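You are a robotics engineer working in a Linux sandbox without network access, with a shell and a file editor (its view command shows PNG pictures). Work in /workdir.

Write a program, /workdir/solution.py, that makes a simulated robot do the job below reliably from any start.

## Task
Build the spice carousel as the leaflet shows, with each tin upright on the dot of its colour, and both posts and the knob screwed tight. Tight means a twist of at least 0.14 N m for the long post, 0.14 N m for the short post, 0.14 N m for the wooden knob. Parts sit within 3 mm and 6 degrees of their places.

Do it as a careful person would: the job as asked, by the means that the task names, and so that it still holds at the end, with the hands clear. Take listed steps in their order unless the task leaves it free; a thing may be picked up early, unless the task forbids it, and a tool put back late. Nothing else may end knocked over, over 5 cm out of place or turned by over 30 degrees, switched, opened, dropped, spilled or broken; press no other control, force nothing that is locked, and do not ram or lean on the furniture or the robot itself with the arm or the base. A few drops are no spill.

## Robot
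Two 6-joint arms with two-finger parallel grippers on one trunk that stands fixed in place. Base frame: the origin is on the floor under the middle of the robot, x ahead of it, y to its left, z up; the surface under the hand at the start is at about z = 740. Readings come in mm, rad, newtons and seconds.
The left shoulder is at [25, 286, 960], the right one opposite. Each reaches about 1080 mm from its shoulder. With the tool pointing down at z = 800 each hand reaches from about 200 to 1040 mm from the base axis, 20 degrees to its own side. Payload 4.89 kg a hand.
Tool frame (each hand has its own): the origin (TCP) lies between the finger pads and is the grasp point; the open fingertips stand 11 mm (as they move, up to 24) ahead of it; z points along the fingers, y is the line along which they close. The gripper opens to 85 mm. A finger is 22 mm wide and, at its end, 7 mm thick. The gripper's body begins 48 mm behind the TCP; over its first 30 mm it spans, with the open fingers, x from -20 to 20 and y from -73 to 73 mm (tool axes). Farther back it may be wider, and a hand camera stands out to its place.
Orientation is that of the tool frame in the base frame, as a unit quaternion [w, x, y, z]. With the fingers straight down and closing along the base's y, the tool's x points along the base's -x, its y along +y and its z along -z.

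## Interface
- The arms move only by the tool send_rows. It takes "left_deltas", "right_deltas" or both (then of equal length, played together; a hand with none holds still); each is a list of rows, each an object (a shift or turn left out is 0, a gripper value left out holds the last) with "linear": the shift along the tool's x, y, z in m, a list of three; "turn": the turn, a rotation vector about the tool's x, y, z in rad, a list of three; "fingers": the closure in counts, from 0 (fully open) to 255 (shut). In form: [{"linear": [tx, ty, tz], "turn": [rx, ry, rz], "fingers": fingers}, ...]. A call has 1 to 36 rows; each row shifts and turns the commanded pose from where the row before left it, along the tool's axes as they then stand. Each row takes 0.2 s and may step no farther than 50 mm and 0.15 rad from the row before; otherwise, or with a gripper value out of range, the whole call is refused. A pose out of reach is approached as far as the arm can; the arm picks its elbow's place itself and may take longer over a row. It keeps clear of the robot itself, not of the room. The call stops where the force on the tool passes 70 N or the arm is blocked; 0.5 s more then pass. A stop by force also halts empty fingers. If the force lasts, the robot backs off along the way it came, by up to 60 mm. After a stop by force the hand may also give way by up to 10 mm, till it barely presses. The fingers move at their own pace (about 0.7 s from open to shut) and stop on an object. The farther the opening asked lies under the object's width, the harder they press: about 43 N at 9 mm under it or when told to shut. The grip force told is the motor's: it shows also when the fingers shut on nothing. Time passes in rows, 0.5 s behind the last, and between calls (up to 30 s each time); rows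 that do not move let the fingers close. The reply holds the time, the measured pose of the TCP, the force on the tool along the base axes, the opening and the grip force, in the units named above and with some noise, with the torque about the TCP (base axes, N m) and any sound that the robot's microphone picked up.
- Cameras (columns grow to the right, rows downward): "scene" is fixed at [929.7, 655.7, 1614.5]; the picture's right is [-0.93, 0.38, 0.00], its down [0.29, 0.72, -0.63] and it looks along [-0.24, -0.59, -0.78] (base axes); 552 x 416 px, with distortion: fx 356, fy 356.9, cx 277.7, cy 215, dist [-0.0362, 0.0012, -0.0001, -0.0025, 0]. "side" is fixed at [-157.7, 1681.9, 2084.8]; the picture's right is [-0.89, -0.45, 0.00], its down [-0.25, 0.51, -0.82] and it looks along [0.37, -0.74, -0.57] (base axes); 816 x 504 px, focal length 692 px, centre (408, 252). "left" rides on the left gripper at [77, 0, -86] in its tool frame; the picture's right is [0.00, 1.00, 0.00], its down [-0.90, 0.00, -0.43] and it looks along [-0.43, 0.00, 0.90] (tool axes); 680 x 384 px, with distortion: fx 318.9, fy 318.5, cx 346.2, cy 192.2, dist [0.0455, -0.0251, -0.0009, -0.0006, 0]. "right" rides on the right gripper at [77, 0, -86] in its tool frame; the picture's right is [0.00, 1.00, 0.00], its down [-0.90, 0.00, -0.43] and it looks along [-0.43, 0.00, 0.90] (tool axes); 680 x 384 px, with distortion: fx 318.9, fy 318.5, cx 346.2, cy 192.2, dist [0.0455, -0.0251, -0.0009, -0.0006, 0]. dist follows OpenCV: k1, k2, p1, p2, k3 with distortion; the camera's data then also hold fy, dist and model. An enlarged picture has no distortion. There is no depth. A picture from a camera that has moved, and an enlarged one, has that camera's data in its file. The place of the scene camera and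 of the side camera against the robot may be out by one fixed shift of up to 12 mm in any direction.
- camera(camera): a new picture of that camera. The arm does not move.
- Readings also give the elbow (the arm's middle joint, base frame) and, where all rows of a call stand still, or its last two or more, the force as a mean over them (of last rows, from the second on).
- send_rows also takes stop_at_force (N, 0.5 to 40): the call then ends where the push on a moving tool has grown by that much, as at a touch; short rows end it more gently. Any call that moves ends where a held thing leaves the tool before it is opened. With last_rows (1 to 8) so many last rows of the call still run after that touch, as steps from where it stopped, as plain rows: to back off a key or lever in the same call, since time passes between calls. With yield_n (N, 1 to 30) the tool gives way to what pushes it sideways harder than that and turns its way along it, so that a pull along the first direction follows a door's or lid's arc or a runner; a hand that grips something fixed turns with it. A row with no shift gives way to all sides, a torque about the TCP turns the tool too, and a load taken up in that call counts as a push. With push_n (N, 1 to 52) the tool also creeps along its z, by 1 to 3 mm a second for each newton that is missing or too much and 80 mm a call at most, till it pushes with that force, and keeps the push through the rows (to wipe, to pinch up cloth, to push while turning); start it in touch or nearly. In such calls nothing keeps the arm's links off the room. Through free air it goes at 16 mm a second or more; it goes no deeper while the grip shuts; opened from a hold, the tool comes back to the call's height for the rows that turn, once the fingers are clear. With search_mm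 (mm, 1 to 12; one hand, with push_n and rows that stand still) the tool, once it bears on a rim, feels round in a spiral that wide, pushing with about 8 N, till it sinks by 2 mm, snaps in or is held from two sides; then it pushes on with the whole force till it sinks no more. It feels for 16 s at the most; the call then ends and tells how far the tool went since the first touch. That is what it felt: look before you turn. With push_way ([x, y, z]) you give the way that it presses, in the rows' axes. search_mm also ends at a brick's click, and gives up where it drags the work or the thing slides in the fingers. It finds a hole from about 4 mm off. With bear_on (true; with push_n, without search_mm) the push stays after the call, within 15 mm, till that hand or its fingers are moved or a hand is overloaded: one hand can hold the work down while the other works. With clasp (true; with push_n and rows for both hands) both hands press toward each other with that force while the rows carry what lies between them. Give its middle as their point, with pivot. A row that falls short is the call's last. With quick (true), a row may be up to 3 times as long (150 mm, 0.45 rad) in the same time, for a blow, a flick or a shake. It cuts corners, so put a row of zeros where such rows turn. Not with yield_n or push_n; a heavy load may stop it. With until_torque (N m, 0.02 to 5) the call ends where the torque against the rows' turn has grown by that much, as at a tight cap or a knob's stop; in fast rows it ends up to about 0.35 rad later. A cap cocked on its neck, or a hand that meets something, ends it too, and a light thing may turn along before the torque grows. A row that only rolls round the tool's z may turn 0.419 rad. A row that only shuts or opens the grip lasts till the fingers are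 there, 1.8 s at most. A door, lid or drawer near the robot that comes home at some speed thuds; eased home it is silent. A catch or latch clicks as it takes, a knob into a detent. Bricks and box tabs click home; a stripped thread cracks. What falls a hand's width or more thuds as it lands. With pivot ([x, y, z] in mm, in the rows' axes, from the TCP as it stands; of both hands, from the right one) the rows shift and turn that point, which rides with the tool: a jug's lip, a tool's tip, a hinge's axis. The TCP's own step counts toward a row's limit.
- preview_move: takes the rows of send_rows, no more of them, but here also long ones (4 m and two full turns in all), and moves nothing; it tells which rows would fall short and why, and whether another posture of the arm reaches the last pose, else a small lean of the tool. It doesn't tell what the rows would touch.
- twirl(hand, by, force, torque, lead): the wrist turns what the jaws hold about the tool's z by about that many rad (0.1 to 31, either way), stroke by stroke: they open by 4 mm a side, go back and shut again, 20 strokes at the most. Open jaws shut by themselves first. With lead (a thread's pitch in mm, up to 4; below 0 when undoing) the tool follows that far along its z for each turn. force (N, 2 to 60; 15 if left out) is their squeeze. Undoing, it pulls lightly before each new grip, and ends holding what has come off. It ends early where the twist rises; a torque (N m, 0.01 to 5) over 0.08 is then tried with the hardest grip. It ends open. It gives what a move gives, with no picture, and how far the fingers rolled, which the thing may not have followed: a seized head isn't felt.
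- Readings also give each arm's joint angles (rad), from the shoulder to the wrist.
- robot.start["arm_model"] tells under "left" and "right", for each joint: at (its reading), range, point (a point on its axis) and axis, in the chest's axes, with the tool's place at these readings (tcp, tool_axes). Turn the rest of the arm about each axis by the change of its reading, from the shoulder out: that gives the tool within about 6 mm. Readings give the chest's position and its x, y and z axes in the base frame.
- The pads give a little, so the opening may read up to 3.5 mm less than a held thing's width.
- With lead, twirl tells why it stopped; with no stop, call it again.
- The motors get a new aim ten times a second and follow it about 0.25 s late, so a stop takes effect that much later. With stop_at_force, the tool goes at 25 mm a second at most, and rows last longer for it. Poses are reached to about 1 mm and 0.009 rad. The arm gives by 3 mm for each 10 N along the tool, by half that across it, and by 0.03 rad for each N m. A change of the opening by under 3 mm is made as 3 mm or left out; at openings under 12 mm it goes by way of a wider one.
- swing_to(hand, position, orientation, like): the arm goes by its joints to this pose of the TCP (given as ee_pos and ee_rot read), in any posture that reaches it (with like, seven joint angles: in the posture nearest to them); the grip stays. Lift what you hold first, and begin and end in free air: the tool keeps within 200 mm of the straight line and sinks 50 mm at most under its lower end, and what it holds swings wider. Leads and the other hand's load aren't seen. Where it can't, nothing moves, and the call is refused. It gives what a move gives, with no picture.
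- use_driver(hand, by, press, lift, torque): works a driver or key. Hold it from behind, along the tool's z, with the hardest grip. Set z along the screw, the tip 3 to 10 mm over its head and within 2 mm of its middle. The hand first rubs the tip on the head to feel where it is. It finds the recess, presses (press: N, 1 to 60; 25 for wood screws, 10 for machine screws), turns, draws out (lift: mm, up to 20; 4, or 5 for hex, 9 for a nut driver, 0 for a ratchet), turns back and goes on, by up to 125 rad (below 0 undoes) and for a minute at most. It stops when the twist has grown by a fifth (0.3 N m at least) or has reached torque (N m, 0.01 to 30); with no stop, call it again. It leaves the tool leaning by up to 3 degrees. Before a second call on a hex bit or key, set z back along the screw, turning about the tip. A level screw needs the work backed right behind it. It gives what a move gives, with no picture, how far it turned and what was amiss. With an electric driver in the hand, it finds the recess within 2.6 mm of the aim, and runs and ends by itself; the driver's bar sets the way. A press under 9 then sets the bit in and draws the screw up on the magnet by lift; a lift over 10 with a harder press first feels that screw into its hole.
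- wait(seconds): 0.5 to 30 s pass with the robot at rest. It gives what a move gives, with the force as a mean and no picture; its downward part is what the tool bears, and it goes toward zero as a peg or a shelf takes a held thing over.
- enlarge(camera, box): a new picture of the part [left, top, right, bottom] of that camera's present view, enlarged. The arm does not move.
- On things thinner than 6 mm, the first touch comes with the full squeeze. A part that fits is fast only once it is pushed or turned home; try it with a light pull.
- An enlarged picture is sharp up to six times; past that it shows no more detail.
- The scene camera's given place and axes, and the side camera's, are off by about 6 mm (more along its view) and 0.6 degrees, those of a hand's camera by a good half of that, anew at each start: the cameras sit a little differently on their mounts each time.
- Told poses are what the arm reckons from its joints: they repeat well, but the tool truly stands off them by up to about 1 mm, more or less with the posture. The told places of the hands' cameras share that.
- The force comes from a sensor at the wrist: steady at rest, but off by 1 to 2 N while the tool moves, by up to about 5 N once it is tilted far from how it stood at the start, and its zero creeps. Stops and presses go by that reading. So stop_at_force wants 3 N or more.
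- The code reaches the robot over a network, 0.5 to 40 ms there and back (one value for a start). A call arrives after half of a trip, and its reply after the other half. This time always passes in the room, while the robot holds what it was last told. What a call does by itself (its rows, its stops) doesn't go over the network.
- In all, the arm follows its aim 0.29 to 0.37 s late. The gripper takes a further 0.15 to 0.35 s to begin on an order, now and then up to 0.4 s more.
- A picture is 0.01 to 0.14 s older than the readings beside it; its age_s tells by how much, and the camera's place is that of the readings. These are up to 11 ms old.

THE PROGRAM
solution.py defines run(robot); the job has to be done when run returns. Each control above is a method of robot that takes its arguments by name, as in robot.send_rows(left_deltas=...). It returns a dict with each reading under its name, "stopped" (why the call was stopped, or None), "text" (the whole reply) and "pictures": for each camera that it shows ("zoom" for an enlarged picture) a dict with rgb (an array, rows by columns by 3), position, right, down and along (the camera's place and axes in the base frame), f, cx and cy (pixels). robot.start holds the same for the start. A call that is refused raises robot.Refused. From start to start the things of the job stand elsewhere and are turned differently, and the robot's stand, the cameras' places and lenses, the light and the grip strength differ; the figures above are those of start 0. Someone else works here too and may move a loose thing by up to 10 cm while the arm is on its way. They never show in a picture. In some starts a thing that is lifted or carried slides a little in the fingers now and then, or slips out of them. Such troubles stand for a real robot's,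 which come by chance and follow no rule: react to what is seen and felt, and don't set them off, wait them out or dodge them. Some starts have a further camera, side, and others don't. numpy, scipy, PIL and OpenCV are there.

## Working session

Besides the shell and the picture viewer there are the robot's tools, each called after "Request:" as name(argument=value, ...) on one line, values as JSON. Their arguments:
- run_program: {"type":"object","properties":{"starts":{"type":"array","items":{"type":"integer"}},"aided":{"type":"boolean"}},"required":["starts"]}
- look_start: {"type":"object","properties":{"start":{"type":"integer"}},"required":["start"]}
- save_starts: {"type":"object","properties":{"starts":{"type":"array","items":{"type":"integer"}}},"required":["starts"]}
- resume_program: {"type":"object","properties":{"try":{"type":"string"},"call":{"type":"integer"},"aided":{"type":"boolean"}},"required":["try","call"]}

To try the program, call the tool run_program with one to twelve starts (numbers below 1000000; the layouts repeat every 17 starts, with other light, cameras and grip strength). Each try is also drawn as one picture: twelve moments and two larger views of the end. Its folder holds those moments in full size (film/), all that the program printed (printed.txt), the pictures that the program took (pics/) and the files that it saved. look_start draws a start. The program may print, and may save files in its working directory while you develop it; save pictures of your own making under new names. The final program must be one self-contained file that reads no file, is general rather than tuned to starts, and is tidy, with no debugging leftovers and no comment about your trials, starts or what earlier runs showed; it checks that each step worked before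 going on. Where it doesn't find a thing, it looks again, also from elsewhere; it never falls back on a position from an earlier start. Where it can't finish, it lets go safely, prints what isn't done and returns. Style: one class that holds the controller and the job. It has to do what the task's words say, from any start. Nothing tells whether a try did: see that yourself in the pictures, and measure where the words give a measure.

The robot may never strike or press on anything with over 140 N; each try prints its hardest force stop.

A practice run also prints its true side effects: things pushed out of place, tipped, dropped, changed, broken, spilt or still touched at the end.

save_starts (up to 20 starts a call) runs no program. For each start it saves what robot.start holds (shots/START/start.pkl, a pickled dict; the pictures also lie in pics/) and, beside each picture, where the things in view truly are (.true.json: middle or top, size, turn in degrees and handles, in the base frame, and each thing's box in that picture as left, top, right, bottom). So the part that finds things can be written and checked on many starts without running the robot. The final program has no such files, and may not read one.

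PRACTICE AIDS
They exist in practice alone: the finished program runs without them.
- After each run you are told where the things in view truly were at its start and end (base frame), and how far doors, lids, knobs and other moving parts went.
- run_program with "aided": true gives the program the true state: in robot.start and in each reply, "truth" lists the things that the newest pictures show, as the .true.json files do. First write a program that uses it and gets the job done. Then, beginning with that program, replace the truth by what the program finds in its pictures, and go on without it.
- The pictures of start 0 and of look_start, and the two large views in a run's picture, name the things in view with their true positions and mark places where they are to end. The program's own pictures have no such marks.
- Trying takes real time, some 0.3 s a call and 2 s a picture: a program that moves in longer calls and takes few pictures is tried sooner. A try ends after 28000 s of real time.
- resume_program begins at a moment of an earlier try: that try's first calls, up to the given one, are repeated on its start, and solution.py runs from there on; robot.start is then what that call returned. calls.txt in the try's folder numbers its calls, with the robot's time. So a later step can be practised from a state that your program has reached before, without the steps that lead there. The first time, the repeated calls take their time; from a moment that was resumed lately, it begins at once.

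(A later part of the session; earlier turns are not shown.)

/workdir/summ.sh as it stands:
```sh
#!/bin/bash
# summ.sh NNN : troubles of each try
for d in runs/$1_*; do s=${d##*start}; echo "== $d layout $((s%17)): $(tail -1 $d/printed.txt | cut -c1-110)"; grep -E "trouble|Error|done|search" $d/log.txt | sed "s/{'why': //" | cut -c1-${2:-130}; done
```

Request:
run_program(starts=[120,122,123,124,125,126,127,128,132,133,134,135])

```text
start 120: the simulator could not run this start; take another

start 122: the simulator could not run this start; take another

start 123: the program ran to its end; ended at 2060 s after 795 calls; force stops 0; side effects: none; picture: runs/022_start123/film.png
truly, at the start (base frame, mm): carousel foot middle [628.0, 160.0, 775.0], turned -53.0 degrees; bearing ring middle [710.0, 361.0, 755.0], turned 180.0 degrees; red spice tin middle [303.0, -190.0, 775.0], turned 166.0 degrees; yellow spice tin middle [508.0, -19.0, 784.0], turned -90.0 degrees; green spice tin middle [656.0, -19.0, 784.0], turned -90.0 degrees; blue spice tin middle [500.0, -107.0, 784.0], turned -133.0 degrees; orange spice tin middle [585.0, -247.0, 784.0], turned -177.0 degrees; purple spice tin middle [726.0, -207.0, 784.0], turned -35.0 degrees; white spice tin middle [765.0, -275.0, 784.0], turned 91.0 degrees; large carrier middle [686.0, 528.0, 762.0], turned -90.0 degrees; bearing ring middle [331.0, 367.0, 746.0], turned -70.0 degrees; pink spice tin middle [582.0, -167.0, 784.0], turned -90.0 degrees; teal spice tin middle [582.0, -19.0, 784.0], turned -90.0 degrees; brown spice tin middle [508.0, -180.0, 784.0], turned 165.0 degrees; grey spice tin middle [831.0, -95.0, 762.0], turned 90.0 degrees; beige spice tin middle [656.0,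 -241.0, 784.0], turned -90.0 degrees
truly, at the end (base frame, mm): carousel foot middle [627.0, 160.0, 775.0], turned -53.0 degrees; bearing ring middle [627.0, 160.0, 764.0], turned 161.0 degrees; red spice tin middle [564.0, 199.0, 809.0], turned -176.0 degrees; yellow spice tin middle [558.0, 134.0, 809.0], turned -135.0 degrees; green spice tin middle [605.0, 90.0, 809.0], turned -81.0 degrees; blue spice tin middle [669.0, 98.0, 809.0], turned -118.0 degrees; orange spice tin middle [703.0, 154.0, 809.0], turned 93.0 degrees; purple spice tin middle [679.0, 215.0, 809.0], turned -41.0 degrees; white spice tin middle [617.0, 235.0, 809.0], turned 163.0 degrees; large carrier middle [627.0, 160.0, 783.0], turned -120.0 degrees; bearing ring middle [627.0, 161.0, 886.0], turned -96.0 degrees; pink spice tin middle [582.0, -167.0, 784.0], turned -90.0 degrees; teal spice tin middle [582.0, -19.0, 784.0], turned -90.0 degrees; brown spice tin middle [508.0, -180.0, 784.0], turned 165.0 degrees; grey spice tin middle [831.0, -95.0, 762.0], turned 90.0 degrees; beige spice tin middle [656.0, -241.0, 784.0], turned -90.0 degrees
Stopped: the fingers met something at the short post. Not done: short post, beige tin, grey tin, brown tin, teal tin, pink tin, knob

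start 124: the program ran to its end; ended at 2478 s after 989 calls; force stops 0; side effects: none; picture: runs/022_start124/film.png
truly, at the start (base frame, mm): carousel foot middle [757.0, 42.0, 775.0], turned 10.0 degrees; bearing ring middle [850.0, 256.0, 755.0], turned -150.0 degrees; red spice tin middle [549.0, -230.0, 775.0], turned -50.0 degrees; yellow spice tin middle [658.0, -119.0, 784.0], turned -90.0 degrees; green spice tin middle [806.0, -119.0, 784.0], turned -90.0 degrees; blue spice tin middle [658.0, -267.0, 784.0], turned -90.0 degrees; orange spice tin middle [738.0, -294.0, 784.0], turned -10.0 degrees; purple spice tin middle [810.0, -234.0, 784.0], turned 164.0 degrees; white spice tin middle [738.0, -436.0, 762.0], turned 176.0 degrees; large carrier middle [910.0, 459.0, 762.0], turned 3.0 degrees; bearing ring middle [614.0, 494.0, 755.0], turned 86.0 degrees; pink spice tin middle [899.0, -446.0, 762.0], turned 169.0 degrees; teal spice tin middle [729.0, -96.0, 784.0], turned -168.0 degrees; brown spice tin middle [540.0, -359.0, 775.0], turned 136.0 degrees; grey spice tin middle [732.0, -193.0, 784.0], turned -90.0 degrees; beige spice tin middle [822.0, -335.0, 784.0], turned -161.0 degrees
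truly, at the end (base frame, mm): carousel foot middle [757.0, 42.0, 775.0], turned 10.0 degrees; bearing ring middle [757.0, 41.0, 764.0], turned -169.0 degrees; red spice tin middle [716.0, -21.0, 809.0], turned -68.0 degrees; yellow spice tin middle [781.0, -29.0, 809.0], turned -35.0 degrees; green spice tin middle [828.0, 15.0, 809.0], turned -169.0 degrees; blue spice tin middle [822.0, 81.0, 809.0], turned -90.0 degrees; orange spice tin middle [767.0, 116.0, 809.0], turned 35.0 degrees; purple spice tin middle [705.0, 96.0, 809.0], turned -105.0 degrees; white spice tin middle [683.0, 35.0, 809.0], turned -58.0 degrees; large carrier middle [757.0, 41.0, 783.0], turned -33.0 degrees; bearing ring middle [757.0, 41.0, 886.0], turned 53.0 degrees; pink spice tin middle [810.0, 46.0, 931.0], turned -10.0 degrees; teal spice tin middle [770.0, 95.0, 931.0], turned 179.0 degrees; brown spice tin middle [711.0, 69.0, 931.0], turned 95.0 degrees; grey spice tin middle [716.0, 6.0, 931.0], turned -86.0 degrees; beige spice tin middle [777.0, -9.0, 931.0], turned -66.0 degrees
Stopped: too many setbacks. Not done: pink tin, knob

start 125: the program did not end by itself; ended at 90 s after 47 calls; force stops 0; side effects: none; picture: runs/022_start125/film.png
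truly, at the start (base frame, mm): carousel foot middle [723.0, 24.0, 775.0], turned -15.0 degrees; bearing ring middle [788.0, 205.0, 755.0], turned -90.0 degrees; red spice tin middle [566.0, -272.0, 784.0], turned 5.0 degrees; yellow spice tin middle [558.0, -169.0, 784.0], turned -90.0 degrees; green spice tin middle [706.0, -169.0, 784.0], turned -90.0 degrees; blue spice tin middle [451.0, -193.0, 775.0], turned -18.0 degrees; orange spice tin middle [706.0, -317.0, 784.0], turned -90.0 degrees; purple spice tin middle [727.0, -248.0, 784.0], turned -48.0 degrees; white spice tin middle [609.0, -426.0, 784.0], turned -104.0 degrees; large carrier middle [736.0, 378.0, 762.0], turned -90.0 degrees; bearing ring middle [534.0, 412.0, 755.0], turned 3.0 degrees; pink spice tin middle [632.0, -317.0, 784.0], turned -90.0 degrees; teal spice tin middle [632.0, -169.0, 784.0], turned -90.0 degrees; brown spice tin middle [539.0, -412.0, 784.0], turned 136.0 degrees; grey spice tin middle [632.0, -243.0, 784.0], turned -90.0 degrees; beige spice tin middle [700.0, -492.0, 762.0], turned -2.0 degrees
truly, at the end (base frame, mm): carousel foot middle [723.0, 24.0, 775.0], turned -15.0 degrees; bearing ring middle [788.0, 205.0, 755.0], turned -90.0 degrees; red spice tin middle [566.0, -272.0, 784.0], turned 5.0 degrees; yellow spice tin middle [558.0, -169.0, 784.0], turned -90.0 degrees; green spice tin middle [706.0, -169.0, 784.0], turned -90.0 degrees; blue spice tin middle [451.0, -193.0, 775.0], turned -18.0 degrees; orange spice tin middle [706.0, -317.0, 784.0], turned -90.0 degrees; purple spice tin middle [727.0, -248.0, 784.0], turned -48.0 degrees; white spice tin middle [609.0, -426.0, 784.0], turned -104.0 degrees; large carrier middle [736.0, 378.0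, 762.0], turned -90.0 degrees; bearing ring middle [534.0, 412.0, 755.0], turned 3.0 degrees; pink spice tin middle [632.0, -317.0, 784.0], turned -90.0 degrees; teal spice tin middle [632.0, -169.0, 784.0], turned -90.0 degrees; brown spice tin middle [539.0, -412.0, 784.0], turned 136.0 degrees; grey spice tin middle [632.0, -243.0, 784.0], turned -90.0 degrees; beige spice tin middle [700.0, -492.0, 762.0], turned -2.0 degrees

start 126: the simulator could not run this start; take another

start 127: the program ran to its end; ended at 2327 s after 866 calls; force stops 0; side effects: none; picture: runs/022_start127/film.png
truly, at the start (base frame, mm): carousel foot middle [570.0, 9.0, 775.0], turned -137.0 degrees; bearing ring middle [674.0, 214.0, 755.0], turned -22.0 degrees; red spice tin middle [414.0, -253.0, 762.0], turned 89.0 degrees; yellow spice tin middle [508.0, -169.0, 784.0], turned -90.0 degrees; green spice tin middle [656.0, -169.0, 784.0], turned -90.0 degrees; blue spice tin middle [310.0, -254.0, 775.0], turned 95.0 degrees; orange spice tin middle [763.0, -251.0, 784.0], turned -94.0 degrees; purple spice tin middle [692.0, -235.0, 784.0], turned 178.0 degrees; white spice tin middle [582.0, -391.0, 784.0], turned -90.0 degrees; large carrier middle [686.0, 378.0, 762.0], turned -90.0 degrees; bearing ring middle [382.0, 219.0, 746.0], turned -42.0 degrees; pink spice tin middle [582.0, -317.0, 784.0], turned -90.0 degrees; teal spice tin middle [586.0, -146.0, 784.0], turned -91.0 degrees; brown spice tin middle [513.0, -361.0, 784.0], turned -18.0 degrees; grey spice tin middle [582.0, -243.0, 784.0], turned -90.0 degrees; beige spice tin middle [666.0, -417.0, 784.0], turned 148.0 degrees
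truly, at the end (base frame, mm): carousel foot middle [570.0, 9.0, 775.0], turned -137.0 degrees; bearing ring middle [570.0, 9.0, 764.0], turned -41.0 degrees; red spice tin middle [414.0, -253.0, 762.0], turned 89.0 degrees; yellow spice tin middle [498.0, -7.0, 809.0], turned -91.0 degrees; green spice tin middle [538.0, -58.0, 809.0], turned -81.0 degrees; blue spice tin middle [602.0, -58.0, 809.0], turned 157.0 degrees; orange spice tin middle [644.0, -9.0, 809.0], turned -148.0 degrees; purple spice tin middle [629.0, 57.0, 809.0], turned -162.0 degrees; white spice tin middle [571.0, 84.0, 809.0], turned 10.0 degrees; large carrier middle [570.0, 9.0, 783.0], turned -129.0 degrees; bearing ring middle [382.0, 219.0, 746.0], turned -42.0 degrees; pink spice tin middle [582.0, -317.0, 784.0], turned -90.0 degrees; teal spice tin middle [586.0, -146.0, 784.0], turned -91.0 degrees; brown spice tin middle [513.0, -361.0, 784.0], turned -18.0 degrees; grey spice tin middle [582.0, -243.0, 784.0], turned -90.0 degrees; beige spice tin middle [666.0, -417.0, 784.0], turned 148.0 degrees
Stopped: the fingers did not close on the red tin. Not done: red tin, ring, small carrier, short post, beige tin, grey tin, brown tin, teal tin, pink tin, knob

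start 128: the simulator could not run this start; take another

start 132: the program ran to its end; ended at 922 s after 343 calls; force stops 0; side effects: none; picture: runs/022_start132/film.png
truly, at the start (base frame, mm): carousel foot middle [616.0, 142.0, 775.0], turned -85.0 degrees; bearing ring middle [679.0, 305.0, 755.0], turned 105.0 degrees; red spice tin middle [346.0, -99.0, 775.0], turned -26.0 degrees; yellow spice tin middle [508.0, -69.0, 784.0], turned -90.0 degrees; green spice tin middle [656.0, -69.0, 784.0], turned -90.0 degrees; blue spice tin middle [488.0, -171.0, 784.0], turned -64.0 degrees; orange spice tin middle [656.0, -217.0, 784.0], turned -90.0 degrees; purple spice tin middle [721.0, -143.0, 784.0], turned 97.0 degrees; white spice tin middle [582.0, -291.0, 784.0], turned -90.0 degrees; large carrier middle [686.0, 478.0, 762.0], turned -90.0 degrees; bearing ring middle [486.0, 529.0, 755.0], turned 145.0 degrees; pink spice tin middle [582.0, -217.0, 784.0], turned -90.0 degrees; teal spice tin middle [581.0, -56.0, 784.0], turned -28.0 degrees; brown spice tin middle [381.0, -257.0, 775.0], turned 165.0 degrees; grey spice tin middle [582.0, -143.0, 784.0], turned -90.0 degrees; beige spice tin middle [656.0, -291.0, 784.0], turned -90.0 degrees
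truly, at the end (base frame, mm): carousel foot middle [616.0, 142.0, 775.0], turned -85.0 degrees; bearing ring middle [616.0, 142.0, 764.0], turned 87.0 degrees; red spice tin middle [346.0, -99.0, 775.0], turned -26.0 degrees; yellow spice tin middle [508.0, -69.0, 784.0], turned -90.0 degrees; green spice tin middle [656.0, -69.0, 784.0], turned -90.0 degrees; blue spice tin middle [488.0, -171.0, 784.0], turned -64.0 degrees; orange spice tin middle [691.0, 123.0, 807.0], turned 171.0 degrees; purple spice tin middle [678.0, 188.0, 806.0], turned 79.0 degrees; white spice tin middle [620.0, 219.0, 807.0], turned -5.0 degrees; large carrier middle [616.0, 142.0, 784.0], turned -131.0 degrees; bearing ring middle [486.0, 529.0, 755.0], turned 145.0 degrees; pink spice tin middle [582.0, -217.0, 784.0], turned -90.0 degrees; teal spice tin middle [581.0, -56.0, 784.0], turned -28.0 degrees; brown spice tin middle [381.0, -257.0, 775.0], turned 165.0 degrees; grey spice tin middle [582.0, -143.0, 784.0], turned -90.0 degrees; beige spice tin middle [656.0, -291.0, 784.0], turned -90.0 degrees
Stopped: the right hand has no clear way. Not done: blue tin, green tin, yellow tin, red tin, ring, small carrier, short post, beige tin, grey tin, brown tin, teal tin, pink tin, knob

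start 133: the simulator could not run this start; take another

start 134: the simulator could not run this start; take another

start 135: the simulator could not run this start; take another
```

```bash
cd /workdir; ./summ.sh 022 120
```

```text
== runs/022_start120 layout 1: 
== runs/022_start122 layout 3: 
== runs/022_start123 layout 4: Stopped: the fingers met something at the short post. Not done: short post, beige tin, grey tin, brown tin, te
[482 1171s] trouble 'the fingers met something at the short post'}
[533 1319s] trouble 'the fingers met something at the short post'}
[585 1464s] trouble 'the fingers met something at the short post'}
[636 1609s] trouble 'the fingers met something at the short post'}
[687 1757s] trouble 'the fingers met something at the short post'}
[739 1899s] trouble 'the fingers met something at the short post'}
[790 2043s] trouble 'the fingers met something at the short post'}
[795 2060s] done 13 2066.0044763088226 397.130720065
== runs/022_start124 layout 5: Stopped: too many setbacks. Not done: pink tin, knob
[362 913s] trouble 'the yellow tin is not where it was seen'}
[680 1710s] trouble 'the grey tin has slipped out of the fingers'}
[770 1922s] trouble 'the brown tin has slipped out of the fingers'}
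[892 2215s] trouble 'the right hand has no clear way'}
[894 2220s] trouble 'the right hand has no clear way'}
[896 2224s] trouble 'the right hand has no clear way'}
[898 2229s] trouble 'the right hand has no clear way'}
[900 2234s] trouble 'the right hand has no clear way'}
[978 2448s]  search [-1.73  3.79  0.99] F [2.6, -4.1, 8.1] T [-0.09, -0.14, 0.15] w 44.1 
[989 2478s] done 19 2442.215106487274 296.066879613
== runs/022_start125 layout 6: 
== runs/022_start126 layout 7: 
== runs/022_start127 layout 8: Stopped: the fingers did not close on the red tin. Not done: red tin, ring, small carrier, short post, beige t
[378 960s] trouble 'the yellow tin has slipped out of the fingers'}
[468 1192s] trouble 'the fingers did not close on the red tin'}
[530 1367s] trouble 'the fingers did not close on the red tin'}
[592 1539s] trouble 'the fingers did not close on the red tin'}
[661 1739s] trouble 'the fingers did not close on the red tin'}
[723 1913s] trouble 'the fingers did not close on the red tin'}
[792 2114s] trouble 'the fingers did not close on the red tin'}
[861 2310s] trouble 'the fingers did not close on the red tin'}
[866 2327s] done 10 2248.458307504654 346.294731527
== runs/022_start128 layout 9: 
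== runs/022_start132 layout 13: Stopped: the right hand has no clear way. Not done: blue tin, green tin, yellow tin, red tin, ring, small carr
[193 540s] trouble 'the white tin is not where it was seen'}
[336 890s] trouble 'the right hand has no clear way'}
[337 895s] trouble 'the right hand has no clear way'}
[338 899s] trouble 'the right hand has no clear way'}
[339 904s] trouble 'the right hand has no clear way'}
[340 908s] trouble 'the right hand has no clear way'}
[341 913s] trouble 'the right hand has no clear way'}
[342 917s] trouble 'the right hand has no clear way'}
[343 922s] done 7 1178.3748812675476 130.68840051
== runs/022_start133 layout 14: 
== runs/022_start134 layout 15: 
== runs/022_start135 layout 16: grep: runs/022_start120/log.txt: No such file or directory
grep: runs/022_start128/log.txt: No such file or directory
grep: runs/022_start134/log.txt: No such file or directory
grep: runs/022_start135/log.txt: No such file or directory
```

```bash
cd /workdir; free -m; cat /sys/fs/cgroup/memory.max /sys/fs/cgroup/memory.peak 2>/dev/null; cat /sys/fs/cgroup/memory.events 2>/dev/null; df -h /workdir | tail -1; du -sh runs; for s in 120 122 125 126 133; do echo "== $s: $(ls runs/022_start$s | tr '\n' ' ')"; tail -2 runs/022_start$s/log.txt 2>/dev/null | cut -c1-150; tail -2 runs/022_start$s/printed.txt 2>/dev/null | cut -c1-200; done
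```

```text
               total        used        free      shared  buff/cache   available
Mem:            3984         291        3780          13          72        3693
Swap:              0           0           0
/dev/vda        252G  5.2G   76G   7% /
3.6G	runs
== 120: pics printed.txt solution.py 
== 122: log.txt pics printed.txt solution.py 
[47 92s]  found large carrier 1.22 [737. 528. 763.] 1.00;
== 125: calls.txt film film.png log.txt pics printed.txt solution.py 
[47 90s]  found large carrier 1.23 [737. 379. 762.] 1.00;
== 126: log.txt pics printed.txt solution.py 
[47 93s]  found large carrier 1.11 [928. 475. 763.] 1.00;
== 133: log.txt pics printed.txt solution.py 
[47 95s]  found large carrier 1.25 [770. 515. 763.] 1.00;
```

```bash
cd /workdir && L(){ grep -v -E "saved" runs/022_start$1/log.txt | awk -F'[][ ]' -v a=$2 -v b=$3 '$2>=a && $2<=b' | cut -c1-165; echo; }; L 123 470 533; L 127 440 530; L 132 318 337; L 124 875 893
```

```text
[472 1133s]  verify small carrier moved [ 0.2  0.5 -0.5] 0.3deg off seat [-0.11 -0.94  0.22] tilt 0.3 score 0.71
[472 1133s] plan short post right (-60, 45, 0) [ 825.35 -206.77  740.01] cost 17.7 open 30 room 4.9
[478 1151s]  inspect short post [-0.  -2.5  0.4] 1.4deg score 0.57 at [ 720.14 -146.27  761.02] az 0.008
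[478 1151s] plan short post right (-45, 45, 3) [ 825.35 -206.77  740.01] cost 16.4 open 30 room 4.5
[481 1168s]  hover 0.55 [ 1.3 -0.4  0.1] 0.0deg
[482 1171s] trouble {'why': 'the fingers met something at the short post'}
[521 1256s]  found short post 0.70 [ 721. -146.  760.] 0.03;
[523 1279s] plan short post right (-45, 45, 3) [ 825.35 -206.77  740.01] cost 17.4 open 30 room 3.9
[529 1299s]  inspect short post [-0.8 -0.1  1.3] 1.7deg score 0.58 at [ 720.15 -146.17  761.1 ] az 0.005
[529 1299s] plan short post right (-45, 45, 3) [ 825.35 -206.77  740.01] cost 16.5 open 30 room 4.4
[532 1316s]  hover 0.58 [ 0.9 -0.6  0.1] 0.0deg
[533 1319s] trouble {'why': 'the fingers met something at the short post'}

[440 1122s]  load [ 1.1 -0.3 -0.9] 0.1deg s0.79 | [ 1.1 -0.3 -0.9] 0.1deg s0.79 |
[441 1122s]  mate large carrier [ 0.48  0.14 -0.31] yaw 0.3 score 0.62 at [569.53  11.   769.75]
[446 1134s]  insert [ 0.2  -0.48  0.32] F [-0.1, -0.7, 0.9] T [0.08, -0.02, 0.02] w 44.0 stopped in row 21 (left hand): the force on the tool changed by as much as w
[453 1150s]  mate large carrier [-0.17 -0.4   0.04] yaw 0.1 score 0.61 at [569.37  10.6  769.79]
[453 1150s]  verify yellow moved [-1.   0.4  0.7] 0.8deg off seat [ 1.39 -1.19 -0.16] tilt 0.8 score 0.64
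[453 1150s] plan red left (30, 55, 8) direct cost 7.4 open 62 room 19.8
[459 1166s]  inspect red [-1.6  1.6 -1.1] 1.7deg score 0.66 at [ 413.67 -251.04  761.28] az 0.011
[459 1166s] lid {'name': 'red', 'side': np.float64(1.0)}
[459 1166s] plan red left (-30, 55, 8) direct cost 7.7 open 62 room 23.9
[462 1179s]  hover 0.79 [0.1 0.  0. ] 0.0deg
[467 1190s]  closed w 32.8 grip 0 F [2.3, 0.6, -0.7]
[468 1192s] trouble {'why': 'the fingers did not close on the red tin'}
[508 1293s]  found red 1.10 [ 415. -253.  762.] 0.00;
[510 1312s] plan red left (-30, 55, 8) direct cost 8.4 open 62 room 25.8
[514 1329s]  mate large carrier [-0.69  1.1   0.44] yaw 0.1 score 0.56 at [569.27  10.43 769.59]
[520 1341s]  inspect red [-2.6  1.6 -0.2] 179.5deg score 0.67 at [ 412.47 -250.98  761.88] az 0.006
[520 1341s] lid {'name': 'red', 'side': np.float64(-1.0)}
[520 1341s] plan red left (-30, 55, 8) direct cost 7.7 open 62 room 24.7
[524 1358s]  hover 0.67 [1.4 0.4 0.2] 0.0deg
[529 1365s]  closed w 32.8 grip 0 F [2.1, 0.4, -0.4]
[530 1367s] trouble {'why': 'the fingers did not close on the red tin'}

[322 855s]  insert [ 0.09  0.26 -2.31] F [0.0, 0.7, 1.4] T [-0.1, 0.02, 0.0] w 43.5 stopped in row 23 (right hand): the force on the tool changed by as much as was a
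[329 873s]  mate large carrier [ 0.3   0.08 -0.79] yaw -0.3 score 0.65 at [615.69 141.3  771.11]
[329 873s]  verify orange moved [-2.  -0.5  0.6] 1.9deg off seat [ 1.29  0.59 -1.11] tilt 1.9 score 0.70
[329 873s] plan blue right (0, 55, 13) direct cost 2.6 open 62 room 34.2
[335 885s]  inspect blue [ 0.  -0.   0.3] 0.6deg score 0.71 at [ 488.31 -171.77  783.12] az 1.000
[335 885s] plan blue right (0, 55, 13) direct cost 2.6 open 62 room 34.4
[336 890s] trouble {'why': 'the right hand has no clear way'}
[337 895s] trouble {'why': 'the right hand has no clear way'}

[877 2175s]  mate small carrier [ 0.49  0.2  -0.57] yaw -0.7 score 0.62 at [758.01  41.56 891.23]
[877 2175s]  verify teal moved [-0.6 -0.2  0.2] 0.6deg off seat [ 0.31  0.27 -0.42] tilt 0.6 score 0.73
[877 2175s] plan pink right (-15, 55, 13) direct cost 8.1 open 62 room 21.8
[883 2189s]  inspect pink [ 0.1 -0.8 -1.3] 1.4deg score 0.56 at [ 899.34 -446.01  761.24] az 0.017
[883 2189s] lid {'name': 'pink', 'side': np.float64(1.0)}
[883 2189s] plan pink right (-15, 55, 13) direct cost 8.8 open 62 room 9.9
[886 2202s]  hover 0.77 [-0.4 -0.4  0.2] 0.0deg
[891 2212s]  closed w 44.1 grip 35 F [-0.4, 0.7, 2.7]
[892 2215s] trouble {'why': 'the right hand has no clear way'}
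```

```bash
cd /workdir && ls && wc -l src/*
```

```text
_all.py
alltruth.txt
build.py
c_detect_old.txt
crops.py
dev.py
devruns
dims.py
dump.py
lib0.py
m1.png
m2.png
m_beige.png
m_grey.png
m_red.png
mont.py
offs.py
pics
runs
shots
solution.py
src
start0
summ.sh
sv
t1.py
t10.py
t11.py
t12.py
t13.py
t14.py
t15.py
t16.py
t17.py
t18.py
t2.py
t3.py
t4.py
t5.py
t6.py
t7.py
t8.py
t9.py
  287 src/a_geom.py
  213 src/b_vision.py
  226 src/c_detect.py
  140 src/d_arm.py
  140 src/m_move.py
  265 src/n_see.py
   86 src/o_plan.py
  296 src/p_job.py
    4 src/z_run.py
 1657 total
```

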